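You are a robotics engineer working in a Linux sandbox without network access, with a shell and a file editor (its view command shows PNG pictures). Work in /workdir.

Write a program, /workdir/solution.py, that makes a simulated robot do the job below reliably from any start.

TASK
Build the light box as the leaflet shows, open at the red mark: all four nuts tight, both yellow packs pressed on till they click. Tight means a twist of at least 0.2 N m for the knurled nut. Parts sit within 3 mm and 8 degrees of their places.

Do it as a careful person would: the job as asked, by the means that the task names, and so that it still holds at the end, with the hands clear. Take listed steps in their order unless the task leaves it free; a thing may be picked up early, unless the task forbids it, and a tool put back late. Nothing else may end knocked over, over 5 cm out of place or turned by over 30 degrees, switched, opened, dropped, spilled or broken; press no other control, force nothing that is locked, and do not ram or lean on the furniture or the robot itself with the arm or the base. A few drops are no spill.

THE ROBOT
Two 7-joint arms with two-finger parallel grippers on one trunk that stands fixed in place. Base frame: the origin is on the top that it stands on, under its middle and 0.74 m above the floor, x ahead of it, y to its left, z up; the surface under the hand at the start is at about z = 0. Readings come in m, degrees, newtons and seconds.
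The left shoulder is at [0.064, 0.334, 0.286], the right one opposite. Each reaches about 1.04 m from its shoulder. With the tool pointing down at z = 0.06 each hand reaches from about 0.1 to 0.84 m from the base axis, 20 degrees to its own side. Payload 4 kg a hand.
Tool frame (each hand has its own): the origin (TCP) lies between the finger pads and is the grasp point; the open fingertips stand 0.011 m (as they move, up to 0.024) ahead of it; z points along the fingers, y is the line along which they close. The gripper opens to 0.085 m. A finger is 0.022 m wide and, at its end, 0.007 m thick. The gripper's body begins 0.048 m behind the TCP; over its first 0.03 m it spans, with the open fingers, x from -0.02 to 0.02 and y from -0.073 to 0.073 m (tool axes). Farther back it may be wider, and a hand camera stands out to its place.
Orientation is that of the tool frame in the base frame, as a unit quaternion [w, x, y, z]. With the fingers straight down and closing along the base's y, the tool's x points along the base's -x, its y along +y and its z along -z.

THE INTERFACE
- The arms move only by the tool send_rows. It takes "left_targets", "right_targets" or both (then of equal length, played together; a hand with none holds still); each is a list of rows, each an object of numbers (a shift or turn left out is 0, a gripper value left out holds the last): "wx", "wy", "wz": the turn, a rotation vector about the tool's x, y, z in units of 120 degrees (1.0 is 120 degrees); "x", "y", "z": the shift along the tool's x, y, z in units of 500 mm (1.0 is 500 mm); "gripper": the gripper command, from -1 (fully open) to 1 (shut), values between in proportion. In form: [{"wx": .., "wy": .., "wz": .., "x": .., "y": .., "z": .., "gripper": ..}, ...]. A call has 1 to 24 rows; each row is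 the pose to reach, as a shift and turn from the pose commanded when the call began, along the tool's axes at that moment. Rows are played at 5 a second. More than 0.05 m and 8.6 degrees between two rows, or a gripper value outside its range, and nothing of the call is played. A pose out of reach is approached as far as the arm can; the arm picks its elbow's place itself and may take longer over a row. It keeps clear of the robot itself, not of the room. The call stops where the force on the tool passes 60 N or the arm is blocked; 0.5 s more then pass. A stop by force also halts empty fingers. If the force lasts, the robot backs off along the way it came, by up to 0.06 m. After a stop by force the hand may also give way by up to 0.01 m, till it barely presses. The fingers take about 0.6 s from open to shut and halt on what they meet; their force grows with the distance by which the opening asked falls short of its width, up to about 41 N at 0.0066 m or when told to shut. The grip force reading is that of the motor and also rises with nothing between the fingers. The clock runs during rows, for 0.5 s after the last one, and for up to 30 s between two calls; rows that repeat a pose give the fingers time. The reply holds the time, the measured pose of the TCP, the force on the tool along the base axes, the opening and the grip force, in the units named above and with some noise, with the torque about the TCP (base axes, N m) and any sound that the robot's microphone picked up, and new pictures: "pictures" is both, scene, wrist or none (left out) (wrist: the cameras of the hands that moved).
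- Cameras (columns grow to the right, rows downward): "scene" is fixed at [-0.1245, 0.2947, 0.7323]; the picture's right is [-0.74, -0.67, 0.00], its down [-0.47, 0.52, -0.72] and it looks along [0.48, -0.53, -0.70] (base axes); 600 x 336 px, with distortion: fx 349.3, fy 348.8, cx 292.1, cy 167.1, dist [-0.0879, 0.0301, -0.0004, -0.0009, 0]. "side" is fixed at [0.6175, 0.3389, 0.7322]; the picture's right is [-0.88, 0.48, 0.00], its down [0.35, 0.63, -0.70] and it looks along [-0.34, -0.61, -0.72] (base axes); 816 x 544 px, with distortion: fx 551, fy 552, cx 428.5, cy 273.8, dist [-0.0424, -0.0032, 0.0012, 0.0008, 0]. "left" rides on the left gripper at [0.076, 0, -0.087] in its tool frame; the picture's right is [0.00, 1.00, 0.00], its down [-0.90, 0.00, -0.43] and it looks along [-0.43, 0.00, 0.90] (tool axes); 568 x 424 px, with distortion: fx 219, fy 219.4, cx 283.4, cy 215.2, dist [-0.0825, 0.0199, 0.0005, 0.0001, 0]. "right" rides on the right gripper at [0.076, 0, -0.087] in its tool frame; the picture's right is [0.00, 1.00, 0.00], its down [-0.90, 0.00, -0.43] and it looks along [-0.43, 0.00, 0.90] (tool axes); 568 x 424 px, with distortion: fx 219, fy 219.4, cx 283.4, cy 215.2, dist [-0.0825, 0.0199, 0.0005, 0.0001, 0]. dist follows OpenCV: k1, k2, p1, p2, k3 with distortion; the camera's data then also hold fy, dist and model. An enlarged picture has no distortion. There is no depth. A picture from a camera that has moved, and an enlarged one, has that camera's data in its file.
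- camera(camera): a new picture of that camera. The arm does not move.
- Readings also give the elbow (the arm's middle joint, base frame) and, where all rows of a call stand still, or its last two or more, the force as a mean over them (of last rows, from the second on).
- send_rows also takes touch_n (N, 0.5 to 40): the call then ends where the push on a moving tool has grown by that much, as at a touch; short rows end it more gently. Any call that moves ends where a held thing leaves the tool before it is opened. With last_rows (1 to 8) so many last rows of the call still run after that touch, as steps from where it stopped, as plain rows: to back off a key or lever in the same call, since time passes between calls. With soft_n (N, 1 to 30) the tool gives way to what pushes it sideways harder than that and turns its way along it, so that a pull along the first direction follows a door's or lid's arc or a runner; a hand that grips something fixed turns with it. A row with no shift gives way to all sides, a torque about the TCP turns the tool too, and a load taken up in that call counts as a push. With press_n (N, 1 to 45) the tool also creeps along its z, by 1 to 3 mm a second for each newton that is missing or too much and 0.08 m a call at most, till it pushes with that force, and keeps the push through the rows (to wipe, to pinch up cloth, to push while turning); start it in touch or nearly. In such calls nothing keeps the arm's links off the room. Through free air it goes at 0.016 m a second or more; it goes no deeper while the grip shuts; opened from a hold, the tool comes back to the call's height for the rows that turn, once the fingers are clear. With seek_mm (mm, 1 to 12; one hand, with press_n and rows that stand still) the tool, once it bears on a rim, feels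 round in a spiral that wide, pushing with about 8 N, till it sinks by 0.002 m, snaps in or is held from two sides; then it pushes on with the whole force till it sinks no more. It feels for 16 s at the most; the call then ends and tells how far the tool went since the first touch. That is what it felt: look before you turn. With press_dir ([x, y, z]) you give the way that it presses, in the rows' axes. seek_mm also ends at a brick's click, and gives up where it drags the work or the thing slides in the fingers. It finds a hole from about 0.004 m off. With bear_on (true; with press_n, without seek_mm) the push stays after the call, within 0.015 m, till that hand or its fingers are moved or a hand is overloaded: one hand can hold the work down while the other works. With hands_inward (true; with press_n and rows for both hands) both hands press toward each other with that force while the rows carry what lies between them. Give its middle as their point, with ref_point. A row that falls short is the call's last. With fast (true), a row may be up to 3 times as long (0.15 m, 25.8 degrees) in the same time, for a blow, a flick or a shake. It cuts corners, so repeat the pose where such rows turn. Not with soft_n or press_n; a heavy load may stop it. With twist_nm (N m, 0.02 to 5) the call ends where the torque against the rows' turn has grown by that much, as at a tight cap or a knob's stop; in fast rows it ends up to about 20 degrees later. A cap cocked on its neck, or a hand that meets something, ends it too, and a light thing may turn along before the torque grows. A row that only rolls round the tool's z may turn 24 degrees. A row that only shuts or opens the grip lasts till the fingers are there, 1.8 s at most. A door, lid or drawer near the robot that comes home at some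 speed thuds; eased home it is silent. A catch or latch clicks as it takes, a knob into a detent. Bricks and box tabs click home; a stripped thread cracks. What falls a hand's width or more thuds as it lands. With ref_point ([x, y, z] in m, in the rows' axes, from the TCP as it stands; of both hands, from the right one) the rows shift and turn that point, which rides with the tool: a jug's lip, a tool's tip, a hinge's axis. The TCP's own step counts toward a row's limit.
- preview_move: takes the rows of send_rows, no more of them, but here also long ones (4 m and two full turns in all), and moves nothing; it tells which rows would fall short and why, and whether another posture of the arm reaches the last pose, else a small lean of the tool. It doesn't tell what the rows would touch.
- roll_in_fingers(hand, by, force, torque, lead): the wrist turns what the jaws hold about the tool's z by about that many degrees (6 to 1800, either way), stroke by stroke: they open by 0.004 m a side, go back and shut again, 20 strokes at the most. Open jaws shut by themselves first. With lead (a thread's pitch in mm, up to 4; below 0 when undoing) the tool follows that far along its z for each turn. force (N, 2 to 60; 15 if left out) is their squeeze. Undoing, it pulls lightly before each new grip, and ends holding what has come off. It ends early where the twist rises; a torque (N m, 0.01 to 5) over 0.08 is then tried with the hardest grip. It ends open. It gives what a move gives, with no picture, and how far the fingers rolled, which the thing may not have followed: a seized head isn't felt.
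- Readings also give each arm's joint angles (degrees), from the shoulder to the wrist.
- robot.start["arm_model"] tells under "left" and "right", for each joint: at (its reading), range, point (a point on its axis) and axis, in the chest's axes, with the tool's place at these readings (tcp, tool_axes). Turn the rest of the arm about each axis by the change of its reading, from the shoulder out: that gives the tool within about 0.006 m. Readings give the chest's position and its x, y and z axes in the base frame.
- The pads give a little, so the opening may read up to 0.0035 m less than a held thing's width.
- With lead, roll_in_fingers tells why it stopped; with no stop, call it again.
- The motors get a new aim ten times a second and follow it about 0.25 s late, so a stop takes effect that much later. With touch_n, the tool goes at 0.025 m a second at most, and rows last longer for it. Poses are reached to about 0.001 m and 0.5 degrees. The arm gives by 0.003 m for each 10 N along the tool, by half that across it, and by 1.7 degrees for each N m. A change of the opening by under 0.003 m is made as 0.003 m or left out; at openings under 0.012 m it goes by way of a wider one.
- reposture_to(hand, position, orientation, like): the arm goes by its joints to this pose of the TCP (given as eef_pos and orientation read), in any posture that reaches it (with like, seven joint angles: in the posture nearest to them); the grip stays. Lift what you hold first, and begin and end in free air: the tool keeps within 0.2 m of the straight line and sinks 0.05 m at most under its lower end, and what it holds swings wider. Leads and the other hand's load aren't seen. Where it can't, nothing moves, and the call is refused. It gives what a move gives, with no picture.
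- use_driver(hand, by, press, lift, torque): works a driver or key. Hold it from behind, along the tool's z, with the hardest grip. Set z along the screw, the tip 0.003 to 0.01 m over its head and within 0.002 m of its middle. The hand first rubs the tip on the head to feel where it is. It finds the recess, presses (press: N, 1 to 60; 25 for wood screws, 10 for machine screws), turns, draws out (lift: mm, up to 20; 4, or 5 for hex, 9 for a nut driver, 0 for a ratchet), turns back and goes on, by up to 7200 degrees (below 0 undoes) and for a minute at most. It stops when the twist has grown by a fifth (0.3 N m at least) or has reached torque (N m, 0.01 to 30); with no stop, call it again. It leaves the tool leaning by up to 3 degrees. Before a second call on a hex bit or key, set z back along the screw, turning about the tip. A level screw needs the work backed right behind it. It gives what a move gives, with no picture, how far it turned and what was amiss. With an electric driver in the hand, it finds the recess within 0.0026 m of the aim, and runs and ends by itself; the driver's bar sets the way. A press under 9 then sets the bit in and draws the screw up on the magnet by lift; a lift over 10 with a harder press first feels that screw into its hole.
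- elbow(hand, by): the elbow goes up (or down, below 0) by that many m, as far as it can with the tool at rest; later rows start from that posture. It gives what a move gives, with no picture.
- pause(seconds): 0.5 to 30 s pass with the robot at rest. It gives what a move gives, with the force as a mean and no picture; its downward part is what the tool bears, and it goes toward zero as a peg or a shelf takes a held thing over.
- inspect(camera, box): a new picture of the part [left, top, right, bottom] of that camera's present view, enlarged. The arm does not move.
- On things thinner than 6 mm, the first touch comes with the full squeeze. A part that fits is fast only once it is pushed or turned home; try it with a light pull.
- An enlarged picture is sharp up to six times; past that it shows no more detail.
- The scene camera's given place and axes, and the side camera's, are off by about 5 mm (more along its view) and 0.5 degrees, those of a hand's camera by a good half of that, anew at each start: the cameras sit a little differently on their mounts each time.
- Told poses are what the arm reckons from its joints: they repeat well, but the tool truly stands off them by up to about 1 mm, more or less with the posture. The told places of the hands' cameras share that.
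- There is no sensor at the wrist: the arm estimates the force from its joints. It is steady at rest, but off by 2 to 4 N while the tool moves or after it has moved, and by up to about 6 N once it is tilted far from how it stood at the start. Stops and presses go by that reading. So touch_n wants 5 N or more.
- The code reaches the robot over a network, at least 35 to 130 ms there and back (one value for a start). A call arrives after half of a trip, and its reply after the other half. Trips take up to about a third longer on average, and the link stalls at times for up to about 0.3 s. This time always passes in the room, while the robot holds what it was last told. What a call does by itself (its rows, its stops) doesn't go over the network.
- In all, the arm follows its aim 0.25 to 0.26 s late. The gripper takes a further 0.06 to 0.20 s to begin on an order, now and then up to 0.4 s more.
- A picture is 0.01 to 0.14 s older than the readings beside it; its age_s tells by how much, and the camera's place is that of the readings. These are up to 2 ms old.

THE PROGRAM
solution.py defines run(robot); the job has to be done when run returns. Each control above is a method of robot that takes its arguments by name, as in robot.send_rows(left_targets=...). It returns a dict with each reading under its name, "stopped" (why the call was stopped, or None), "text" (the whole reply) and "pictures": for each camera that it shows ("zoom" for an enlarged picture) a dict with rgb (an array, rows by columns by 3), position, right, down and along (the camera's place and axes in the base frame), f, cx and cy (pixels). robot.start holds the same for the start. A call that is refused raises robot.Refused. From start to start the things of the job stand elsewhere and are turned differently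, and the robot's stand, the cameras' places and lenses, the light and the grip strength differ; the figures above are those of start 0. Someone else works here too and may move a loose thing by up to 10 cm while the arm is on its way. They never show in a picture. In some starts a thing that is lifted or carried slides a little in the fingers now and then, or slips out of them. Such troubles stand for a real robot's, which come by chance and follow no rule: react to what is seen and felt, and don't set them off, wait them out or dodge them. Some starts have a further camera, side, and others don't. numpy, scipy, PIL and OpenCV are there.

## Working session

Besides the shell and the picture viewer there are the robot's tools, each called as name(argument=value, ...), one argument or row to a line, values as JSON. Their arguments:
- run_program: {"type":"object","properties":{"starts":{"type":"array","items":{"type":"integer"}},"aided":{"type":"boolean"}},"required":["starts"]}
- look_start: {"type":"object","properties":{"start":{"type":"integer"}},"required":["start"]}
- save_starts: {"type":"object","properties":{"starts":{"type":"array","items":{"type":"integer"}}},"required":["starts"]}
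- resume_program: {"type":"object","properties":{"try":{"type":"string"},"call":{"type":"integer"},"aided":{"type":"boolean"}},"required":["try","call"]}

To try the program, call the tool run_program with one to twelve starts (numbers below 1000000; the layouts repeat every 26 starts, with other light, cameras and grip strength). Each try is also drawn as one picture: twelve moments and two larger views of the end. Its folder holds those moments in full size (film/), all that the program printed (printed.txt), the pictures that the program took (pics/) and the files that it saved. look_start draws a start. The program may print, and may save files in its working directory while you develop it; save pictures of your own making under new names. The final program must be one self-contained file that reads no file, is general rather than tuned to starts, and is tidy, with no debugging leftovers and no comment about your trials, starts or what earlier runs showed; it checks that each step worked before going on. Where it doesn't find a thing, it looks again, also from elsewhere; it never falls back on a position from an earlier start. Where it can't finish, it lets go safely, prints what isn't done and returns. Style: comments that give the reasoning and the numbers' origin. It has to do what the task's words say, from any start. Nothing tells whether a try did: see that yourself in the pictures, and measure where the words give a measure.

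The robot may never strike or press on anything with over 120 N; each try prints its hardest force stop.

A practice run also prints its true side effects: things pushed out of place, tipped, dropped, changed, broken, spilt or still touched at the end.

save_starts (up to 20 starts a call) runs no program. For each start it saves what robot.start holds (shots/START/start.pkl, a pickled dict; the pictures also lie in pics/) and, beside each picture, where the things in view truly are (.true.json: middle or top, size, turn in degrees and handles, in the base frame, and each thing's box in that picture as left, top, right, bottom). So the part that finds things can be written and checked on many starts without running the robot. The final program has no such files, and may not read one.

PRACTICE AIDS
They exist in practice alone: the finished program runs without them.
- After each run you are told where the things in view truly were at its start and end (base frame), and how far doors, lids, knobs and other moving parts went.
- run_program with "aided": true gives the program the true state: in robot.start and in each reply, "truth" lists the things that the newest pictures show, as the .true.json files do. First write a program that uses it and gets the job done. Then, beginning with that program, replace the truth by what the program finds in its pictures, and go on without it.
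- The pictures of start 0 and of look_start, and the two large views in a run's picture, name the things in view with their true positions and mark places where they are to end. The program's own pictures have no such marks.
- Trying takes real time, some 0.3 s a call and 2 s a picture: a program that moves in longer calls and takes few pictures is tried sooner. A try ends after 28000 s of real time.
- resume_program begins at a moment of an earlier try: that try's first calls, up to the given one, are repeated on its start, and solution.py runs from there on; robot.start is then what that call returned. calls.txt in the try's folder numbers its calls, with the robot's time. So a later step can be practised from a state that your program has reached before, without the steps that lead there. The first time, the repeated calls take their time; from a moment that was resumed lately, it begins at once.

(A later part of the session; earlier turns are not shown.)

```bash
cd /workdir && cat src/30_vision.py src/40_arm.py
```

```text
# ---------------------------------------------------------------- pictures

class View:
    """A picture with its camera.  mount is the measured error of the told camera place."""

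    def __init__(self, picture, mount=np.eye(4), blockers=()):
        self.rgb = np.asarray(picture["rgb"], np.float32)
        self.size = np.array(self.rgb.shape[1::-1])
        self.focal = np.array([picture["f"], picture.get("fy", picture["f"])])
        self.centre = np.array([picture["cx"], picture["cy"]])
        self.dist = picture.get("dist", np.zeros(5))
        axes = np.array([picture[k] for k in ("right", "down", "along")]).T
        self.told = frame(picture["position"], Rotation.from_matrix(axes).as_matrix())
        self.mount, self.blockers = mount, list(blockers)
        self._slopes = {}

    @property
    def pose(self):
        return self.told @ self.mount

    def project(self, P):
        Q = apply(inv(self.pose), P)
        depth = np.maximum(Q[..., 2], 1e-6)
        # The lens formula folds back far outside the picture, so clip there.
        x, y = np.clip(Q[..., 0] / depth, -2.2, 2.2), np.clip(Q[..., 1] / depth, -2.2, 2.2)
        k1, k2, p1, p2 = self.dist[:4]
        r = x * x + y * y
        g = 1 + k1 * r + k2 * r * r
        return np.stack([x * g + 2 * p1 * x * y + p2 * (r + 2 * x * x),
                         y * g + p1 * (r + 2 * y * y) + 2 * p2 * x * y], -1) * self.focal + self.centre

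    def shows(self, P, others=(), border=4):
        uv = self.project(P)
        seen = ((uv > border) & (uv < self.size - 1 - border)).all(-1)
        eye = self.pose[:3, 3]
        for shape, T, grow in [(s, T, 1.5 * MM) for s, T in self.blockers] + list(others):
            back = inv(T)
            for solid in shape.solids:
                seen[seen] = ~solid.hides(apply(back, eye), apply(back, P[seen]), grow)
        return seen

    def slopes(self, level):
        """Gradients of brightness and of two colour ratios at 1/2**level of the size.
        Ratios don't change in a shadow, so they count more than brightness."""
        if level not in self._slopes:
            small = cv2.GaussianBlur(self.rgb, (0, 0), 0.8)
            for _ in range(level):
                small = cv2.pyrDown(small)
            r, g, b = np.moveaxis(np.log(small + 20), -1, 0)
            layers = np.dstack([g, 2.5 * (r - g), 2 * (g - b)])
            self._slopes[level] = np.stack([cv2.Sobel(layers, cv2.CV_32F, *d, scale=1 / 8)
                                            for d in ((1, 0), (0, 1))], -1)
        return self._slopes[level]


def sample(image, uv):
    flat_uv = np.float32(uv).reshape(len(uv), -1, 2)
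    got = cv2.remap(image, flat_uv[..., 0], flat_uv[..., 1], cv2.INTER_LINEAR, borderMode=cv2.BORDER_REPLICATE)
    return got.reshape(uv.shape[:-1] + image.shape[2:])


def outline_in(view, shape, T, axes, others):
    """The shape's visible edge points: pixels, edge normals, and how the pixels
    move with each of the given twists of the shape."""
    P, along, face1, face2 = np.moveaxis(shape.points, 1, 0)
    ray = unit(apply(inv(T), view.pose[:3, 3]) - P)
    a, b, bend = (face1 * ray).sum(1), (face2 * ray).sum(1), (face1 * face2).sum(1)
    # The facets of a round side show no edge except along its silhouette.
    keep = np.where((bend > 0.9) & (bend < 0.9999), a * b < 0, np.maximum(a, b) > 0.02)
    keep &= np.abs((along * ray).sum(1)) < 0.985
    P, along = P[keep], along[keep]
    keep = view.shows(apply(T, P), [(shape, T, -0.6 * MM)] + [(s, S, 1 * MM) for s, S in others])
    P, along = P[keep], along[keep]
    uv = view.project(apply(T, P))
    tangent = unit(view.project(apply(T, P + along * 1e-4)) - uv)
    moves = [(view.project(apply(T @ twist(a * 1e-4), P)) - uv) / 1e-4 for a in axes]
    return uv, tangent[:, ::-1] * [1, -1], np.stack(moves, -1)


def edge_strength(view, level, uv, normal):
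    """0 to 1: how clearly an edge with this normal runs through each pixel."""
    slopes = view.slopes(level)
    at = np.clip(np.rint(uv / 2 ** level).astype(int), 0, np.array(slopes.shape[1::-1]) - 1)
    g = slopes[at[..., 1], at[..., 0]]
    nx, ny = np.float32(normal[..., :1]), np.float32(normal[..., 1:])
    across = np.sqrt(((g[..., 0] * nx + g[..., 1] * ny) ** 2).sum(-1))
    along = np.sqrt(((g[..., 1] * nx - g[..., 0] * ny) ** 2).sum(-1))
    net = np.maximum(across - along, 0)
    return net / (net + 0.06)


def nearest_edges(view, uv, normal, reach):
    """For each point the sub-pixel distance to the best edge across it, and whether there is one."""
    steps = np.arange(-reach - 1.5, reach + 1.6, 0.5)
    tangent = normal[:, ::-1] * [1, -1]
    line = uv[:, None] + steps[:, None] * normal[:, None]
    profile = sum(sample(view.rgb, line + t * tangent[:, None]) for t in (-2, -1, 0, 1, 2)) / 5
    change = profile[:, 4:] + profile[:, 3:-1] - profile[:, 1:-3] - profile[:, :-4]
    slope = np.linalg.norm(change, axis=-1) / 3
    left, mid, right = slope[:, :-2], slope[:, 1:-1], slope[:, 2:]
    steps = steps[3:-3]
    merit = np.where((mid >= left) & (mid > right), np.sqrt(mid), 0) * np.exp(-0.7 * (steps / reach) ** 2)
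    i, k = np.arange(len(uv)), merit.argmax(1)
    a, b, c = left[i, k], mid[i, k], right[i, k]
    offset = steps[k] + 0.25 * (a - c) / np.minimum(a - 2 * b + c, -1e-6)
    # Grain gives slopes of about one grey level a pixel.
    return offset, (merit[i, k] > 0) & (b > 2.0 + 0.008 * profile.mean((1, 2)))


X, Y, Z, ROLL, PITCH, YAW = np.eye(6)
DEG = np.radians(1)


class Fit:
    """quality is the share of the visible edge points that lie on an edge; hold is the
    mean square of how far these move with each freedom, which says how well it is fixed."""

    def __init__(self, pose, quality=0.0, hold=None):
        self.pose, self.quality, self.hold = pose, quality, hold


def search(views, shape, T, freedom, others):
    """Coarse-to-fine search of the pose over the ranges in freedom; the few best poses."""
    axes, ranges = np.array([a for a, _ in freedom]), np.array([r for _, r in freedom])
    seen = [(v,) + outline_in(v, shape, T, axes, others) for v in views]
    seen = [(v, uv[::k], n[::k], J[::k]) for v, uv, n, J in seen if len(uv) for k in [1 + len(uv) // 160]]
    if not seen:
        return []
    pixels = np.sqrt(np.mean(np.concatenate([(J ** 2).sum(1) for _, _, _, J in seen]), 0))
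    level = 0
    while level < 4 and np.prod(2 * np.ceil(ranges * pixels / 2 ** level / 1.5) + 1) > 5000:
        level += 1
    step = 1.5 * 2 ** level / pixels
    grid = [np.linspace(-r, r, 2 * int(np.ceil(r / s)) + 1) * (r > 0.4 * s) for r, s in zip(ranges, step)]
    tries = np.stack(np.meshgrid(*[np.unique(g) for g in grid]), -1).reshape(-1, len(axes))
    around = np.stack(np.meshgrid(*[(-1, 0, 1)] * len(axes)), -1).reshape(-1, len(axes))
    while True:
        score = sum(edge_strength(v, level, uv + np.einsum("nik,mk->mni", J, tries), n).sum(1)
                    for v, uv, n, J in seen)
        best = []
        for k in np.argsort(-score)[:300]:
            if len(best) < 6 and all(np.abs((tries[k] - b) / step).max() > 1.6 for b in best):
                best.append(tries[k])
        if level == 0:
            return [T @ twist(b @ axes) for b in best[:3]]
        level, step = level - 1, step / 2
        tries = np.concatenate([b + around * step for b in best])


def refine(views, shape, T, freedom, others):
    axes, ranges = np.array([a for a, _ in freedom]), np.array([r for _, r in freedom])
    for reach in (4, 3, 2.5, 2, 2):
        rows = [(np.einsum("ni,nik->nk", n, J),) + nearest_edges(v, uv, n, reach)
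                for v in views for uv, n, J in [outline_in(v, shape, T, axes, others)] if len(uv)]
        if not rows:
            return Fit(T)
        A, offset, found = (np.concatenate(c) for c in zip(*rows))
        move = np.zeros(len(axes))
        for _ in range(4):
            w = found / (1 + ((offset - A @ move) / (0.3 * reach)) ** 2) ** 2
            # The weak prior keeps a freedom that the picture says nothing about where it was.
            move = np.linalg.solve((A.T * w) @ A + np.diag(9 / ranges ** 2), (A.T * w) @ offset)
        T = T @ twist(move @ axes)
    # The few extra points in the divisor keep a mostly hidden shape from scoring well.
    return Fit(T, np.sum(found & (np.abs(offset - A @ move) < 1.2)) / (len(offset) + 2), (A.T * w) @ A / (w.sum() + 2))


def fit(views, shape, T, freedom, others=()):
    """Lay a shape's edges on those in the pictures.  freedom lists (twist, range) in the shape's own axes."""
    fits = [refine(views, shape, S, freedom, others) for S in search(views, shape, T, freedom, others)]
    return max(fits, key=lambda f: f.quality, default=Fit(T))


def on_table(reach, turn=0.0):
    return [(X, reach), (Y, reach)] + ([(YAW, turn * DEG)] if turn else [])


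def about(T, freedom):
    """Twists given in the frame T, as twists in the frame that T is given in."""
    return [(untwist(T @ twist(a * 1e-4) @ inv(T)) / 1e-4, r) for a, r in freedom]


# ---------------------------------------------------------------- the arm

# From the arm model: the right shoulder, and the lengths of upper arm, forearm and wrist to TCP.
SHOULDER = np.array([0.06, -0.33, 0.286])
UPPER_ARM, FOREARM, HAND_LENGTH = 0.4208, 0.3143, 0.3095
ELBOW = 0.088  # the housings round it reach 0.084 m from the told point
OPEN = 0.085


def azimuth(p):
    return np.degrees(np.arctan2(p[1] - SHOULDER[1], p[0] - SHOULDER[0]))


def posture(T, side=1):
    """Joint angles for a hand pose with the elbow up, in the upright plane through
    shoulder and wrist, where it can't swing into the wall.  side is -1 for the left arm."""
    wrist = T[:3, 3] - HAND_LENGTH * T[:3, 2] - SHOULDER * [1, side, 1]
    heading, d = np.degrees(np.arctan2(wrist[1], wrist[0])), np.linalg.norm(wrist)

    def angle(p, q, opposite):
        return np.degrees(np.arccos(np.clip((p * p + q * q - opposite ** 2) / (2 * p * q), -1, 1)))

    elbow = 180 - angle(UPPER_ARM, FOREARM, d)
    shoulder = np.degrees(np.arccos(wrist[2] / d)) - angle(UPPER_ARM, d, FOREARM)
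    rest = inv(rot("z", heading) @ rot("y", shoulder + elbow)) @ T @ rot("z", 180)
    a, b, c = Rotation.from_matrix(rest[:3, :3]).as_euler("ZYZ", degrees=True)
    if abs(a) > 90:
        a, b, c = wrap(a + 180), -b, wrap(c + 180)
    return np.array([heading * side, shoulder, 0, elbow, -a * side, b, -c * side])


def links(q):
    """Elbow and hand frames of the right arm in such a posture."""
    elbow = frame(SHOULDER) @ rot("z", q[0]) @ rot("y", q[1]) @ frame(UP * UPPER_ARM)
    wrist = elbow @ rot("y", q[3]) @ frame(UP * FOREARM) @ rot("z", -q[4]) @ rot("y", q[5])
    return elbow, wrist @ frame(UP * HAND_LENGTH) @ rot("z", 180 - q[6])


def tips_ahead(opening):
    """How far the fingertips stand ahead of the TCP: 11 mm when open, 24 mm when shut, on 57 mm links."""
    return 0.011 + 0.057 * (np.sqrt(1 - (0.64 - max(OPEN - opening, 0) / 0.114) ** 2) - 0.768)


def hand_balls(opening):
    """The hand as balls (x, y, z, radius in the tool frame), sized from pictures of it."""
    h, t = opening / 2 / MM, tips_ahead(opening) / MM
    half = [(x, h + 3.5, t - z, 4) for x in (-7, 0, 7) for z in (4, 12, 22, 32)]
    half += [(x, h + y, t - z, 9) for x in (-6, 6) for y, z in ((10, 42), (20, 54))]
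    half += [(0, 50 + h / 4, -55, 14), (0, 50 + h / 4, -78, 14), (0, 30, -62, 21)]
    half += [(-42, 8, -112, 24), (55, 25, -175, 30)]
    axis = [(0, 0, -z, 42) for z in (92, 120, 150)] + [(0, 0, -z, 50) for z in (190, 230, 270, 310)]
    return np.array(half + [(x, -y, z, r) for x, y, z, r in half] + axis + [(52, 0, -112, 18), (82, 0, -98, 23)]) * MM


class Dropped(Trouble):
    """The held part has left the jaws."""


class Refused(Trouble):
    """The robot wouldn't carry out a call; nothing has moved."""


class Arm:
    """The right arm.  Rows count from the pose last commanded, which is kept as aim."""

    def __init__(self, robot):
        self.robot, self.state = robot, dict(robot.start)
        self.aim = self.pose
        self.holding = None  # the width of what the jaws hold
        self.heard = ""

    def call(self, control, aim=None, **arguments):
        try:
            reply = getattr(self.robot, control)(**arguments)
        except self.robot.Refused as refusal:
            raise Refused(f"{control} was refused: {refusal}")
        self.state.update(reply)
        self.heard += " ".join(line for line in reply["text"].splitlines() if line.startswith("heard"))
        self.aim = self.pose if reply["stopped"] or aim is None else aim
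        if self.holding and self.opening < min(self.holding / 2, self.holding - 2 * MM):
            # The jaws open at once, since they may have closed on the rod down which the part slid.
            self.grip(max(self.holding + 0.01, 0.03))
            raise Dropped("the part slipped out of the jaws")
        return reply["stopped"]

    @property
    def pose(self):
        w, x, y, z = self.state["right_orientation"]
        return frame(self.state["right_eef_pos"], Rotation.from_quat([x, y, z, w]).as_matrix())

    @property
    def opening(self):
        return self.state["right_grip_width"]

    @property
    def force(self):
        """How hard the tool bears down."""
        return self.state["right_contact_force"][2]

    def picture(self, camera, box=None):
        self.call("inspect", self.aim, camera=camera, box=box) if box else self.call("camera", self.aim, camera=camera)
        return self.state["pictures"]["zoom" if box else camera]

    def reposture(self, T, hand="right"):
        x, y, z, w = Rotation.from_matrix(T[:3, :3]).as_quat().tolist()
        return self.call("reposture_to", T if hand == "right" else self.aim, hand=hand, position=T[:3, 3].tolist(),
                         orientation=[w, x, y, z], like=posture(T, 1 if hand == "right" else -1).tolist())

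    def play(self, poses, **options):
        rows = [dict(zip(("x", "y", "z", "wx", "wy", "wz"),
                         (untwist(inv(self.aim) @ T) / np.repeat([0.5, 120 * DEG], 3)).tolist())) for T in poses]
        return self.call("send_rows", None if "press_n" in options else poses[-1], right_targets=rows, **options)

    def move(self, T, step=0.02, **options):
        """A straight line to T, step metres (or four times as many radians) a row."""
        start = self.aim
        way = untwist(inv(start) @ T)
        n = max(1, int(np.ceil(max(np.linalg.norm(way[:3]), np.linalg.norm(way[3:]) / 4) / step)))
        poses = [start @ twist(way * (i + 1) / n) for i in range(n)]
        for i in range(0, n, 24):
            stopped = self.play(poses[i:i + 24], **options)
            if stopped:
                return stopped
        return None

    def grip(self, opening):
        self.holding = None
        self.call("send_rows", self.aim, right_targets=[{"gripper": float(np.clip(1 - 2 * opening / OPEN, -1, 1))}])
```

```bash
cd /workdir && cat src/50_scene.py src/60_plan.py
```

```text
# ---------------------------------------------------------------- finding things

CELL = 2 * MM
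TABLE = np.stack(np.meshgrid(np.arange(384) * CELL - 0.04, np.arange(640) * CELL - 0.82, [0.0], indexing="ij"), -1)[:, :, 0]


def tints(rgb):
    r, g, b = np.moveaxis(np.log(rgb + 6), -1, 0)
    return np.stack([r - g, g - b, g], -1)


def wood_tint(view):
    """The table's colour: the median of the bright, tan pixels over the work place."""
    P = TABLE[70:270:4, 200:460:4].reshape(-1, 3)
    t = tints(sample(view.rgb, view.project(P[view.shows(P)]))[:, None])[:, 0]
    return np.median(t[(t[:, 0] > 0.05) & (t[:, 0] < 0.5) & (t[:, 1] > 0.15) & (t[:, 1] < 0.8) & (t[:, 2] > 4.2)], 0)


def likeness(rgb, wood, colour):
    mean, spread = COLOURS[colour]
    return np.float32(np.exp(-0.5 * (((tints(rgb) - wood - mean) / spread) ** 2).sum(-1)))


def colour_at(views, wood, colour, P, others=()):
    """How well the colour fits at these points, as a mean over the views that show them."""
    got = [likeness(sample(v.rgb, v.project(Q)), wood, colour) for v in views
           for Q in [P[v.shows(P, [(s, T, 2 * MM) for s, T in others])]] if len(Q)]
    return np.concatenate(got).mean() if got else 0.0


def covered(view, bodies, grow):
    """A mask of the pixels that these bodies cover, grow pixels wider."""
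    mask = np.zeros(view.rgb.shape[:2], np.uint8)
    for shape, T in bodies:
        for solid in shape.solids:
            cv2.fillConvexPoly(mask, cv2.convexHull(np.int32(np.rint(view.project(apply(T, solid.corners))))), 1)
    return np.float32(cv2.dilate(mask, np.ones((2 * grow + 1,) * 2)))


def laid_out(view, image, P):
    """The image's values where the points P show, and 0 outside of it."""
    uv = np.float32(view.project(P))
    return cv2.remap(np.float32(image), uv[..., 0], uv[..., 1], cv2.INTER_LINEAR)


def overlay(views, wood, kind, foot, others):
    """All views laid on the plane of the part's top, where only things of that height
    agree: edges (strength and doubled angle as a complex number), and the part's colour."""
    edges, paint, total, most = 0, 0, 0, 1e-9
    P = TABLE + UP * (foot + kind.height)
    # Known bodies are blanked out, except for those of another kind that the part may lie on.
    alike = [stance.shape for stance in kind.stances]
    others = [(Shape(s for s in shape.solids if shape in alike or apply(T, s.corners)[:, 2].max() > foot + 3 * MM), T)
              for shape, T in others]
    for view in views:
        clear = laid_out(view, 1 - covered(view, view.blockers + others, 2), P)
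        weight = cv2.erode(clear, np.ones((3, 3))) / ((P - view.pose[:3, 3]) ** 2).sum(-1) ** 2
        layers = laid_out(view, tints(cv2.GaussianBlur(view.rgb, (0, 0), 0.6) + 14) * [2.5, 2, 1], P)
        slope = sum(cv2.Sobel(layers, cv2.CV_32F, *d, scale=1 / 8) * k for d, k in (((0, 1), 1), ((1, 0), 1j)))
        tensor = (slope ** 2).sum(-1)
        edges += weight * tensor / (np.abs(tensor) + 0.05 ** 2)
        paint += weight * laid_out(view, likeness(view.rgb, wood, kind.colour), TABLE + UP * (foot + kind.skin[0, 2]))
        total, most = total + weight, np.maximum(most, weight)
    # What one view alone shows may be at any height, so it counts half.
    return edges / (total + most), paint / (total + most)


def sightings(views, wood, kind, foot, others, count):
    """Things where the outline of the part's top lies on edges and holds its colour, best first."""
    edges, paint = (fft.fft2(np.complex64(m)) for m in overlay(views, wood, kind, foot, others))
    rim = np.moveaxis(Shape().rim(kind.outline, 0, CELL / 2).points, 1, 0)
    step = min(np.degrees(3 * CELL / kind.length), 15)
    best, best_yaw = np.zeros(edges.shape), np.zeros(edges.shape)

    def matched(spectrum, P, values):
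        pattern = np.zeros(spectrum.shape, np.complex64)
        np.add.at(pattern, tuple(np.rint(P[:, :2] / CELL).astype(int).T), values / len(P))
        return np.maximum(fft.ifft2(spectrum * np.conj(fft.fft2(pattern))).real, 0)

    for yaw in [0] if kind.round else np.arange(0, min(kind.symmetry, 180), step):
        T = rot("z", yaw)
        normal = apply(T, rim[3]) @ [1, 1j, 0]
        inside = np.vstack([apply(T, rim[0]) * k for k in (0.4, 0.55, 0.7)])
        score = matched(edges, apply(T, rim[0]), normal ** 2) * matched(paint, inside, 1.0)
        best, best_yaw = np.maximum(best, score), np.where(score > best, yaw, best_yaw)
    peaks = np.argwhere((best == cv2.dilate(best, np.ones((9, 9)))) & (best > 0.015))
    peaks = sorted(map(tuple, peaks), key=lambda at: -best[at])[:count]
    return [Thing(kind, flat(*TABLE[at][:2], foot, best_yaw[at] + turn), best[at])
            for at in peaks for turn in range(0, kind.symmetry, 180)]


def standing(kind, reach, turn):
    """The freedom of a loose part; a panel also leans in its slot."""
    lean = about(frame(UP * kind.height), [(ROLL, 3 * DEG)]) if kind in PANELS else []
    return on_table(reach, 0 if kind.round else turn) + lean


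def askew(kind, reach, turn):
    """The freedom of a part that may have fallen: all but the spin of a round one."""
    turns = [(axis, turn * DEG) for axis in (ROLL, PITCH, YAW) if abs(axis[3:] @ kind.axis) < 0.5]
    return about(frame(UP * kind.height / 2), [(axis, reach) for axis in (X, Y, Z)] + turns)


def overlap(a, b):
    """Whether the middle line of one thing runs through the other."""
    def inside(p, q):
        line = apply(inv(q.pose) @ p.pose, np.outer(np.linspace(-0.4, 0.4, 17), [p.kind.length, 0, 0]))
        return ((np.abs(line[:, :2]) < [q.kind.length / 2 + 4 * MM, q.kind.width / 2 + 8 * MM]).all(1)).any()
    return inside(a, b) or inside(b, a)


def rated(views, wood, guess, freedom, others):
    """The guess fitted in the three nearest views.  In many pictures real parts scored over 0.75 and look-alikes under 0.7."""
    kind, P = guess.kind, apply(guess.pose, guess.kind.skin)
    views = sorted(views, key=lambda v: np.linalg.norm(v.pose[:3, 3] - P[0]) / (v.shows(P).mean() + 1e-3))[:3]
    found = fit(views, kind.shape, guess.pose, freedom, others + [(SLOT, guess.pose)] * (kind in PANELS))
    colour = min(colour_at(views, wood, kind.colour, apply(found.pose, kind.skin), others) / 0.2, 1)
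    sunk = max(-apply(found.pose, kind.corners)[:, 2].min() - 2 * MM, 0)
    return Thing(kind, found.pose, found.quality * colour * (1 - sunk / 0.02))


def best_first(things, taken=()):
    """The things by quality, without those in the place of a better one or of a taken one."""
    kept = []
    for thing in sorted(things, key=lambda t: -t.quality):
        if not any(overlap(thing, t) for t in [*taken, *kept]):
            kept.append(thing)
    return kept


def detect(views, wood, kind, count, known):
    """Up to count parts, as they are laid out for the job, that are none of the known things."""
    others = [(t.kind.shape, t.pose) for t in known]
    things = [rated(views, wood, guess, standing(kind, 6 * MM, 3), others)
              for foot in kind.feet for guess in sightings(views, wood, kind, foot, others, count + 4)]
    return [t for t in best_first(things, known) if t.quality > 0.68][:count]


def hunt(views, wood, kind, feet, others, count, guesses=()):
    """What may be a part of this kind in any stance, also aslant, at about one of these heights."""
    guesses = list(guesses)
    for stance in kind.stances:
        found = [t for foot in feet for t in sightings(views, wood, stance, foot, others, count)]
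        guesses += sorted(found, key=lambda t: -t.quality)[:3 * count]
    return best_first(rated(views, wood, t, askew(t.kind, 7 * MM, 10), others) for t in guesses)


def leaning(views, wood, thing, others):
    """A part that fits badly may lean farther than a fit can follow, so start again from steeper
    poses while that helps.  So wide a search also flatters look-alikes, so it has to end in a good fit."""
    best, stances, tips = thing, thing.kind.stances, [(0, 0), *circle(40 * DEG, n=5), *circle(80 * DEG, n=9)]
    while 0.15 < best.quality < 0.8:
        tilts = [frame(best.middle) @ twist(np.r_[0, 0, 0, tilt, 0]) for tilt in tips]
        starts = [Thing(kind, T @ frame(R=best.pose[:3, :3]) @ frame(-UP * kind.height / 2)) for kind in stances for T in tilts]
        found = max((rated(views, wood, t, askew(t.kind, 7 * MM, 12), others) for t in starts), key=lambda t: t.quality)
        if found.quality < best.quality + 0.03:
            break
        best, stances = found, [found.kind]
    return best if best.quality > 0.64 else thing


class Clutter:
    """Wall, leaflet and whatever else stands around: all the space through which
    no view shows the table or a known body.  That errs on the large side."""
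    STEP = 3 * CELL

    def __init__(self, views, wood, bodies):
        floor, levels = TABLE[::3, ::3], np.arange(60) * self.STEP
        free = np.zeros((len(levels),) + floor.shape[:2], bool)
        votes = np.zeros(floor.shape[:2])
        for view in views:
            table = cv2.erode(np.float32(likeness(view.rgb, wood, "wood") > 0.2), np.ones((3, 3)))
            known, clear = covered(view, bodies, 4), 1 - covered(view, view.blockers, 3)
            free |= np.array([laid_out(view, np.maximum(table, known) * clear, floor + UP * z) > 0.5 for z in levels])
            votes += laid_out(view, (2 * table - 1) * (1 - known) * clear, floor)
        # Nothing hangs over the table, so above a free place all is free.  Specks are noise.
        height = np.uint8((~np.logical_or.accumulate(free)).sum(0))
        height = cv2.morphologyEx(cv2.medianBlur(height, 5), cv2.MORPH_CLOSE, np.ones((3, 3)))
        # The leaflet at the far side slopes back at 60 degrees, which views from the front can't carve.
        behind = np.zeros(height.shape[1])
        for x, row in zip(floor[:, 0, 0], height):
            behind = (behind + 1) * (row > 0)
            if x > 0.45:
                row[:] = np.minimum(row, 0.08 / self.STEP + 2.2 * behind)
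        solid = height[..., None] > np.arange(len(levels))
        self.gaps = (distance_transform_edt(~solid) - distance_transform_edt(solid)) * self.STEP
        self.bare = distance_transform_edt((votes > 0) & (height == 0)) * self.STEP
        # By touch, the wall stands at least 8 mm behind where the table seems to end.
        self.wall = np.median([floor[0, row.argmax(), 1] for row in height == 0 if row.any()]) - 8 * MM

    def cells(self, P):
        return tuple(np.clip(np.rint((P - TABLE[0, 0]) / self.STEP).astype(int), 0, np.array(self.gaps.shape) - 1).T)

    def distance(self, P):
        return self.gaps[self.cells(P)]

    def bare_table(self, P):
        """How far the bare table reaches round these points."""
        return self.bare[self.cells(P)[:2]]


# ---------------------------------------------------------------- planning

CRUISE = 0.195  # hand and load cross the table above this: 35 mm over the finished box


def raised(T, load=()):
    """T moved up until fingertips and load (points in the tool frame) are at cruising height."""
    lowest = apply(T, [(-0.011, 0, 0.024), (0.011, 0, 0.024), *load])[:, 2].min()
    return shifted(T, UP * max(CRUISE - lowest, 0))


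def reachable(T):
    """Within the joints' ranges (elbow 2 to 145, wrist 117 and 175 degrees), with a margin."""
    q = posture(T)
    return 22 < q[3] < 143 and abs(q[5]) < 113 and abs(q[6]) < 170 and (abs(q[4]) < 60 or abs(q[5]) > 25)


class Grip:
    """The hand in a part's frame: as it comes, and once the jaws are shut.  The two
    differ by the skew, through which the closing jaws turn a part that lies on the table."""

    def __init__(self, kind, lean=0, offset=0, turn=0, skew=0):
        self.span = kind.length if turn % 180 else kind.width
        a, s = np.radians(abs(lean)), np.radians(abs(skew))
        # The hand leans about a point 8 mm behind the fingertips, which goes
        # up so that the corners of the 22 mm wide fingers come no lower.
        pads = hand_pose(UP * (kind.height - kind.bite + (8 * np.cos(a) + 11 * np.sin(a)) * MM), 0, lean)
        hand = pads @ frame([0, 0, 8 * MM - tips_ahead(self.span)])
        self.coming, self.shut = (rot("z", turn) @ flat(offset * MM, 0, 0, angle) @ hand for angle in (skew, 0))
        self.opening = self.span / np.cos(s) + (22 * MM / np.cos(a) + kind.bite * np.tan(a)) * np.tan(s) + 2 * kind.spare
        self.load = apply(inv(self.shut), kind.corners)
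        balls = hand_balls(self.opening)
        self.fits = self.opening <= OPEN and (kind.body.distance(apply(self.coming, balls[:, :3])) > balls[:, 3] + MM).all()


class Room:
    """What the arm must not run into."""

    def __init__(self):
        # The robot's own parts: the right arm's column, the parked left arm, the camera mast.
        self.fixed = [Solid(circle(0.105, *SHOULDER[:2], n=12), 0, 0.34),
                      Solid(circle(0.15, SHOULDER[0], -SHOULDER[1], n=12), 0, 0.8),
                      Solid(circle(0.15, 0.03, 0, n=12), 0, 0.12),
                      Solid(circle(0.11, -0.02, 0, n=12), 0, 0.8)]
        self.wall, self.clutter, self.base, self.least_gap = -np.inf, None, None, 2 * MM
        # bumps are the hand's poses at which a grip has failed.
        self.loose, self.built, self.bumps = [], [], []

    def bodies(self, but=None):
        """Shape and pose of each known part; built parts are kept in the base's frame."""
        found = [(t.kind.shape, t.pose) for t in self.loose if t is not but]
        found += [(t.kind.shape, self.base @ t.pose) for t in self.built if t is not but]
        return found + ([] if self.base is None else [(BASE.shape, self.base)])

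    def box(self):
        """The base with what is built on it, as one coarse shape."""
        shape = plate_shape()
        for t in self.built:
            outline, z = t.kind.outline @ t.pose[:2, :2].T + t.pose[:2, 3], t.pose[2, 3]
            shape.block(outline, z, z + t.kind.height, 8 * MM)
        return shape

    def clearance(self, poses, opening, load=(), but=None):
        """The least gaps that hand, elbow and load leave at these hand poses: to what
        is known for sure, and to the clutter, which may be smaller than it seems."""
        balls = np.vstack([hand_balls(opening)] + [(*p, 0) for p in load])
        P = np.vstack([np.vstack([apply(T, balls[:, :3]), links(posture(T))[0][:3, 3]]) for T in poses])
        radius = np.tile(np.r_[balls[:, 3], ELBOW], len(poses))
        # Only fingers and load may come close to the table.
        gap = np.minimum(P[:, 2] + 0.02 * (radius < 5 * MM), P[:, 1] - self.wall)
        for solid in self.fixed:
            gap = np.minimum(gap, solid.distance(P))
        low = P[:, 2] - radius < CRUISE
        for shape, T in self.bodies(but):
            Q = apply(inv(T), P[low])
            for solid in shape.solids:
                gap[low] = np.minimum(gap[low], solid.distance(Q))
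        near = P[:, 2] < 0.45
        return (gap - radius).min(), (self.clutter.distance(P[near]) - radius[near]).min() if self.clutter else 1

    def handiest(self, poses, hand, opening, thing, load, swung=False):
        """Of these poses of a thing, the one where the hand (given in its
        frame) can best come straight down.  Returns a cost and that pose."""
        best = np.inf, None
        for S in poses:
            low = S @ hand
            high, q = raised(low, load), np.abs(posture(low))
            # Prefer the fingers upright, the wrist near the middle of its range, and the arm not swung round behind its column.
            slant = np.degrees(np.arccos(np.clip(-low[2, 2], -1, 1)))
            cost = slant / 16 + q[6] / 100 + max(q[0] - 80, 0) / 10
            cost += 3 * sum(np.abs(low - T).max() < 0.2 and apart(low, T) < 0.012 for T in self.bumps)
            if cost < best[0] and slant < 58 and reachable(low) and reachable(high):
                way = [above(low, z) for z in np.arange(0, high[2, 3] - low[2, 3] + 0.02, 0.02)]
                gap, doubtful = self.clearance(way, opening, load if swung else (), but=thing)
                cost += np.inf if gap < self.least_gap else 8 * max(1 - min(gap, doubtful) / (15 * MM), 0) ** 2
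                if cost < best[0]:
                    best = cost, S
        return best

    def plan(self, thing, goals, stance, skews=(0,)):
        """A grip that suits the thing and one of the goals, where it is to stand in this stance: its cost and (grip,
        pose to take it at, pose to put it at).  The hand leans only as far as reach, obstacles or tipping ask for."""
        best, kind = (np.inf, None), thing.kind
        tip = frame() if stance is kind else kind.tip
        sources = [thing.gripped @ rot("z", turn) for turn in range(0, 360, kind.symmetry)]
        goals = [T @ rot("z", turn) for T in goals for turn in range(0, 360, stance.symmetry)]
        choices = [(rank * 0.7 + abs(skew) / 8, lean, *where, skew)
                   for lean in range(-54, 49, 6) for rank, where in enumerate(kind.grips) for skew in skews]
        for cost, *choice in sorted(choices, key=lambda choice: choice[0] + abs(choice[1]) / 8):
            if cost + abs(choice[0]) / 16 >= best[0]:
                continue
            grip = Grip(kind, *choice)
            if grip.fits and (tip @ grip.shut)[2, 2] < -0.5:
                taking, source = self.handiest(sources, grip.coming, grip.opening, thing, grip.load, choice[-1] != 0)
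                if cost + taking < best[0]:
                    putting, target = self.handiest(goals, tip @ grip.shut, grip.opening, thing, grip.load)
                    if cost + taking + putting < best[0]:
                        best = cost + taking + putting, (grip, source, target)
        return best

    def free_spots(self, kind, near, count=10):
        """Poses on bare table with room for the fingers, at count places that lie
        some way apart; those at a handy distance from the shoulder come first."""
        line = np.outer(np.linspace(-0.5, 0.5, 9), [max(kind.length - kind.width, 0), 0, 0]) + UP * 0.013
        places, spots, room = TABLE[60:270:10, ::10].reshape(-1, 3), [], kind.width / 2 + 0.022
        rank = np.abs(np.linalg.norm(places[:, :2] - SHOULDER[:2], axis=1) - 0.33)

        def free(P):
            return P[:, 1].min() > self.wall + 0.09 and self.clutter.bare_table(P).min() > room and all(
                solid.distance(apply(inv(S), P)).min() > room for shape, S in self.bodies() for solid in shape.solids)

        for p in places[np.argsort(rank + 0.2 * np.linalg.norm(places - near, axis=1))]:
            if count and all(np.linalg.norm(p - T[:3, 3]) > 0.05 for T in spots):
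                turned = [flat(*p, azimuth(p) + turn) for turn in range(0, kind.symmetry, 45)]
                turned = [T for T in turned if free(apply(T, line))]
                spots, count = spots + turned, count - bool(turned)
        return spots

    def way_is_clear(self, A, B, opening, load):
        a, b = posture(A), posture(B)
        poses = [links(a + (b - a) * t)[1] for t in np.linspace(0, 1, 19)]
        ends = np.minimum(np.array(self.clearance([A, B], opening, load)) - MM, [12 * MM, 0])
        return all(self.clearance(poses, opening, load) >= ends)

    def route(self, A, B, opening, load):
        """The fewest stops that bring the hand from A to B.  Detours lead over the middle of the work place,
        where the wrist has room to turn, or past the wall with the upper arm upright or leaning back."""
        a, b = posture(A), posture(B)
        if self.way_is_clear(A, B, opening, load):
            return [B]
        stops = [raised(links([heading, upper, 0, fore - upper, 0, 180 - fore, turn])[1], load)
                 for heading in (20, a[0], b[0]) for upper, fore in ((8, 115), (0, 120), (-15, 118)) for turn in (a[6], b[6])]
        stops = [T for T in stops if reachable(T) and min(self.clearance([T], opening, load)) > 12 * MM]
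        ways = [[A]]
        for way in ways:
            for T in [T for T in stops if self.way_is_clear(way[-1], T, opening, load)]:
                if self.way_is_clear(T, B, opening, load):
                    return way[1:] + [T, B]
                stops = [S for S in stops if S is not T]
                ways.append(way + [T])
        raise Trouble("the arm found no free way")
```

```bash
cd /workdir && cat src/70_job.py
```

```text
# ---------------------------------------------------------------- looking and handling

def finger_shape(opening):
    """The fingers and their links, as far as they hide things from the hand camera."""
    shape, h, t = Shape(), opening / 2, tips_ahead(opening)
    for s in (-1, 1):
        shape.solid(rectangle(0.022, 0.006, 0, s * (h + 0.0048)), t - 0.04, t)
        shape.solid(rectangle(0.03, 0.03, 0, s * (h + 0.018)), -0.06, t - 0.03)
    return shape.solid(rectangle(0.04, 0.14), -0.09, -0.06)


def likeliest(shift, noise):
    """How a part has moved in the jaws, from a measured shift.  One picture hardly tells a
    shift along its view from none, so weigh it against what is usual: a firm hold, or a slide."""
    cases = []
    for chance, spread in ((0.85, (0.7, 0.7, 0.4, 0.3, 0.4, 0.4)), (0.15, (2, 0.7, 8, 0.3, 3, 0.4))):
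        prior = np.diag((np.repeat([MM, DEG], 3) * spread) ** 2)
        weighed = np.linalg.solve(prior + noise, shift)
        cases.append((2 * np.log(chance) - shift @ weighed - np.linalg.slogdet(prior + noise)[1], prior @ weighed))
    return max(cases, key=lambda case: case[0])[1]


# The left hand: out of the way, and looking at what the right one holds up over the middle of the table.
PARKED, WATCHING, SHOWING = hand_pose([0.3, 0.55, 0.36], 40), hand_pose([0.35, 0.42, 0.34], 90, 42), [0.35, -0.02, 0.3]


# In enlarged views from three sides, parts fitted to 0.6 or better and look-alikes to 0.55 or worse.
SEEN = 0.57


class Worker:
    """Looks at things, takes them up and sets them down."""

    def __init__(self, robot):
        self.arm, self.room = Arm(robot), Room()
        self.wide = View(robot.start["pictures"]["right"])
        self.camera = inv(self.arm.pose) @ self.wide.told
        self.mount, self.calibrated, self.wood = np.eye(4), False, None
        # The held thing; the hand in its frame when it was taken, and as last measured.
        self.held = self.taken = self.grasp = None

    def foresee(self, hand):
        """The hand camera's view from this pose, without its picture."""
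        view = self.wide
        view.told, view.mount, view.blockers = hand @ self.camera, self.mount, [(finger_shape(self.arm.opening), hand)]
        if self.arm.holding:
            view.blockers.append((self.held.kind.shape, hand @ inv(self.grasp)))
        return view

    def zoom(self, camera, wide, points, margin, pixel=0.0):
        """The part of a camera's wide view that shows these points, enlarged
        6 times at most, and no more than till a pixel there is of this size."""
        uv = np.clip(wide.project(points), 0, wide.size)
        low, high = uv.min(0) - margin, uv.max(0) + margin
        least = pixel * wide.focal[0] / np.linalg.norm(points.mean(0) - wide.pose[:3, 3])
        half = np.clip(max(*(high - low) / wide.size, least), 1 / 6, 1) * wide.size / 2
        middle = np.clip((low + high) / 2, half, wide.size - half)
        return self.arm.picture(camera, np.rint(np.r_[middle - half, middle + half]).astype(int).tolist())

    def look(self, points=None, margin=8, pixel=0.0, at_held=False):
        """A view by the hand camera: all of it, or enlarged to these points."""
        wide = self.foresee(self.arm.pose)
        picture = self.arm.picture("right") if points is None else self.zoom("right", wide, points, margin, pixel)
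        return View(picture, self.mount, wide.blockers[:1 if at_held else 2])

    def load(self):
        return apply(inv(self.grasp), self.held.kind.corners) if self.arm.holding else ()

    def rise(self):
        high = raised(self.arm.aim, self.load())
        if high[2, 3] > self.arm.aim[2, 3] + MM and self.arm.move(high, 0.015):
            raise Trouble("the hand was stopped on its way up")

    def travel(self, T):
        """Up to cruising height and across to above T.  Long ways go by the joints,
        since rows that turn the hand swing the elbow out toward the wall."""
        self.rise()
        arm, load = self.arm, self.load()
        goal = raised(T, load)
        if (np.abs(untwist(inv(arm.aim) @ goal)) < np.repeat([0.07, 6 * DEG], 3)).all() and not arm.move(goal, 0.015):
            return
        for stop in self.room.route(arm.aim, goal, arm.opening, load):
            self.swing(stop)

    def swing(self, T, halvings=2):
        """The robot refuses some wide swings whole, but makes them in halves."""
        try:
            if self.arm.reposture(T):
                raise Trouble("the arm was stopped on its way")
        except Refused:
            if not halvings:
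                raise
            for stop in links((posture(self.arm.aim) + posture(T)) / 2)[1], T:
                self.swing(stop, halvings - 1)

    def calibrate(self):
        """The camera's error on its mount stays with the hand and the plate stays on the table,
        so views of the plate with the wrist turned four ways give both."""
        guess, corners = self.room.base, BASE.corners[1::2]
        views, seen = [], []
        for turn in (-135, -45, 45, 135):
            self.travel(hand_pose(guess[:3, 3], azimuth(guess[:3, 3]) + turn))
            view = self.look(apply(guess, corners), 14)
            rough = on_table(12 * MM, 3) + [(Z, 6 * MM)]
            found = fit([view], BASE.shape, guess, rough)
            found = refine([view], BASE.shape, found.pose, rough + [(ROLL, DEG), (PITCH, DEG)], ())
            if found.quality > 0.6:
                views.append(view)
                seen.append(view.project(apply(found.pose, corners)))
        if len(views) < 4:
            raise Trouble("the base can't be made out from all sides")

        def base(p):
            return guess @ twist(np.r_[p[6:8], 0, p[8:]])

        def misses(p):
            for view in views:
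                view.mount = twist(p[:6])
            pixels = [view.project(apply(base(p), corners)) - uv for view, uv in zip(views, seen)]
            # Corners are good to 0.2 px; the mount is off by about 3 mm and a quarter degree.
            return np.r_[np.ravel(pixels) / 0.2, p[:3] / (3 * MM), p[3:6] / (0.25 * DEG)]

        p = least_squares(misses, np.zeros(11), x_scale=1e-3).x
        self.mount, self.calibrated, self.room.base = twist(p[:6]), True, upright(base(p))

    def near_view(self, thing, reach):
        """Pixels finer than a third of a millimetre would only show where the shapes are a little off."""
        corners = [apply(thing.pose, thing.kind.corners) + (x, y, 0) for x, y in rectangle(2 * reach, 2 * reach)]
        return self.look(np.vstack(corners), 4, MM / 3)

    def measure(self, thing, views, reach, turn):
        """Renew the pose of a loose thing from close views of it."""
        kind = thing.kind
        others = self.room.bodies(thing) + [(SLOT, thing.pose)] * (kind in PANELS)
        found = fit(views, kind.shape, thing.pose, standing(kind, reach, turn), others)
        if found.quality < 0.4:
            raise Trouble(f"the {kind.name} isn't where it was")
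        thing.pose = found.pose

    def examine(self, guess):
        """What enlarged views from three sides make of a thing: its stance, its pose and how well that fits."""
        room, views = self.room, []
        corners = np.vstack([apply(guess.pose, guess.kind.corners) + (x, y, 0) for x, y in rectangle(0.04, 0.04)])
        eye = [*guess.middle[:2], max(0.31, guess.middle[2] + 0.25)]
        # Far from the shoulder, only a hand that leans back gets its camera there.
        hands = [hand_pose((0, 0, 0), azimuth(eye) + turn, lean)
                 for turn, lean in ((0, 0), (60, 0), (-60, 0), (120, 0), (-120, 0), (0, -25), (0, -45))]
        for side in np.c_[circle(2, n=3), np.zeros(3)]:
            poses = [raised(shifted(T, eye + side * out - apply(T, self.camera[:3, 3]))) for out in (0.13, 0.09, 0.05, 0, -0.05) for T in hands]
            poses = [T for T in poses if reachable(T) and min(room.clearance([T], self.arm.opening)) > 0.01]
            for T in sorted(poses, key=lambda T: -round(self.foresee(T).shows(corners).mean(), 1))[:4]:
                with suppress(Trouble):
                    self.travel(T)
                    views.append(self.near_view(guess, 0.02))
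                    break
        feet = np.unique(np.maximum(guess.pose[2, 3] + np.array([-0.01, 0, 0.01]), 0))
        if not views:
            return Thing(guess.kind, guess.pose, 0)
        return leaning(views, self.wood, hunt(views, self.wood, guess.kind, feet, room.bodies(), 1, [guess])[0], room.bodies())

    def reach_for(self, thing, grip):
        """Bring the open jaws round a thing, looking from high up and again from just above it."""
        arm, kind = self.arm, thing.kind

        def hand(height=0.0):
            return above(thing.gripped @ grip.coming, height)

        self.rise()
        arm.grip(grip.opening)
        # From straight above a panel is a mere line; its ends show well only from the sides.
        views = []
        for aside in (0.055, -0.055) if kind in PANELS else (0,):
            self.travel(shifted(hand(kind.bite + 0.03), upright(thing.pose)[:3, 1] * aside))
            views.append(self.near_view(thing, 8 * MM))
        self.measure(thing, views, 8 * MM, 5)
        near = hand(kind.bite + 0.03)
        if arm.move(shifted(near, UP * (arm.aim[2, 3] - near[2, 3])), 0.015) or arm.move(near, 0.02, touch_n=12):
            raise Trouble(f"the hand met something above the {kind.name}")
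        self.measure(thing, [self.near_view(thing, 3 * MM)] + views * (kind in PANELS), 3 * MM, 1)
        if arm.move(hand(kind.bite + 0.005), 0.01, touch_n=8) or arm.move(hand(), 0.004, touch_n=8):
            # A finger may stop on what lies beside the part; 8 mm of it are enough to hold it.
            short = np.linalg.norm((arm.pose - hand())[:3, 3])
            if short > max(kind.bite - 8 * MM, 3 * MM):
                raise Trouble(f"the fingers met something at the {kind.name}")
            arm.move(hand(short + 1.5 * MM * (short > 3 * MM)))

    def take(self, thing, grip):
        """A thing that can't be taken is looked for anew, and then tried in another grip."""
        arm, room, kind = self.arm, self.room, thing.kind
        try:
            self.reach_for(thing, grip)
            arm.grip(0)
            if not -min(4.5 * MM, grip.span / 2) < arm.opening - grip.span < 2 * MM:
                arm.grip(grip.opening)
                raise Trouble(f"the jaws didn't close on the {kind.name}")
        except Trouble:
            room.bumps.append(thing.gripped @ grip.coming)
            raise
        finally:
            room.loose.remove(thing)
        # The pads centre the part and lay its faces flat on themselves; along them it stays where it was.
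        reached = grip.shut @ inv(thing.gripped @ grip.coming) @ arm.pose
        across = grip.shut[:3, 1] * ((reached - grip.shut)[:3, 3] @ grip.shut[:3, 1])
        self.grasp = self.taken = hand_pose(reached[:3, 3] - across, yaw_of(grip.shut), lean_of(reached))
        self.held, arm.holding, thing.pose = thing, grip.span, arm.pose @ inv(self.grasp)
        # Draw it gently off its peg or out of its slot.
        arm.move(above(arm.aim, 0.03), 0.008)

    def gauge(self):
        """Measure how the held part sits in the jaws."""
        kind, hand = self.held.kind, self.arm.pose
        pads = flat(*apply(self.taken, UP * 0.012), yaw_of(self.taken))
        guess, taken = hand @ inv(self.grasp), hand @ inv(self.taken)
        view = self.look(apply(guess, kind.corners), 16, at_held=True)
        free = about(pads, zip(np.eye(6), (2 * MM, MM, 4 * MM, DEG, 2 * DEG, DEG)))
        firm = fit([view], kind.shape, guess, about(pads, [(X, 2 * MM), (Y, MM)]))
        slid = fit([view], kind.shape, shifted(taken, -UP * kind.bite * 0.4),
                   about(pads, [(X, 4 * MM), (Y, MM), (Z, kind.bite * 0.6), (PITCH, 5 * DEG)]))
        firm, slid = (refine([view], kind.shape, f.pose, free, ()) for f in (firm, slid))
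        found = slid if slid.quality > firm.quality + 0.08 else firm
        if found.quality > 0.4:
            # Shading moves whole edges by some 0.15 mm, and a part shows about six of them.
            pixels = 0.15 * MM * view.focal[0] / np.linalg.norm(view.pose[:3, 3] - apply(taken, pads[:3, 3]))
            noise = np.linalg.inv(6 * found.hold / pixels ** 2 + np.diag(np.repeat([0.05, 1.0], 3) ** -2))
            shift = likeliest(untwist(inv(taken @ pads) @ found.pose @ pads), noise)
            self.grasp = inv(pads @ twist(shift) @ inv(pads)) @ self.taken

    def show(self):
        """Measure a held panel, which its own hand sees edge on, with the other hand's camera.  Shown
        both ways round, that camera's error cancels, except along the fingers; the own camera gives that."""
        arm, kind, shifts = self.arm, self.held.kind, []
        middle = inv(self.grasp) @ frame(UP * kind.height / 2)
        for yaw in (0, 180):
            self.travel(hand_pose(SHOWING, yaw))
            arm.reposture(WATCHING, "left")
            guess = arm.pose @ inv(self.grasp)
            picture = self.zoom("left", View(arm.picture("left")), apply(guess, kind.corners), 14)
            view = View(picture, blockers=self.foresee(arm.pose).blockers[:1])
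            freedom = about(frame(UP * kind.height / 2), [(X, 0.015), (Y, 0.008), (Z, 0.015), (PITCH, 8 * DEG)])
            found = fit([view], kind.shape, guess, freedom)
            if found.quality > 0.5:
                shifts.append(untwist(inv(guess @ self.grasp @ middle) @ found.pose @ self.grasp @ middle))
        arm.reposture(PARKED, "left")
        if len(shifts) == 2:
            held = middle @ twist(np.mean(shifts, 0) * [1, 0, 1, 0, 1, 0]) @ inv(middle) @ inv(self.grasp)
            view = self.look(apply(arm.pose @ held, kind.corners), 16, at_held=True)
            found = fit([view], kind.shape, arm.pose @ held, about(inv(held), [(Y, MM), (Z, 0.008)]))
            self.grasp = self.taken = inv(found.pose) @ arm.pose

    def release(self):
        self.arm.grip(self.arm.holding + 2 * self.held.kind.spare)
        self.arm.move(above(self.arm.aim, 0.03), 0.01)
        self.rise()

    def set_down(self, T, stance):
        """Put the held part on the table or its holder, in this stance; it is let go only
        once it stands.  The push also turns back a part that has pivoted in the jaws."""
        arm, kind = self.arm, self.held.kind
        hand = T @ (frame() if stance is kind else kind.tip) @ self.taken
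        self.travel(hand)
        arm.move(above(hand, kind.bite + 0.01), 0.02, touch_n=12)
        arm.move(above(hand, -0.005), 0.002, touch_n=12 if kind in PANELS else 6)
        if arm.pose[2, 3] > hand[2, 3] + kind.bite:
            raise Trouble(f"something is in the way of setting the {kind.name} down")
        self.held.kind, self.held.pose = stance, T
        self.room.loose.append(self.held)
        self.release()

    def relay(self, thing, spots, stance, worth):
        """Move a part to one of these spots in whatever grip it allows, if that costs less than worth."""
        turnable = thing.kind.length > 2 * max(thing.kind.width, thing.kind.height) and thing.pose[2, 3] < 5 * MM
        cost, plan = self.room.plan(thing, spots, stance, range(-45, 46, 15) if turnable else (0,))
        if cost < worth:
            grip, thing.pose, target = plan
            self.take(thing, grip)
            self.set_down(target, stance)
        return cost < worth

    def stand_up(self, thing):
        """Tip a fallen part back, a quarter turn at a time, and see how it then lies; returns it once it
        is upright.  The hand leans far for that, so from a tight spot the part is first moved as it lies."""
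        room = self.room
        for _ in range(4):
            kind = thing.kind
            if kind.before is kind:
                return thing
            spots = room.free_spots(kind.before, thing.middle)
            if not self.relay(thing, spots, kind.before, 14):
                roomy = (T for T in room.free_spots(kind, thing.middle) if room.plan(Thing(kind, T), spots, kind.before)[0] < 12)
                self.relay(thing, list(islice(roomy, 16)), kind, 24)
                if not self.relay(thing, room.free_spots(kind.before, thing.middle), kind.before, 40):
                    return None
            room.loose.remove(thing)
            thing = self.examine(thing)
            if thing.quality < SEEN:
                raise Trouble(f"the {kind.name} isn't where it was set down")
            room.loose.append(thing)
```

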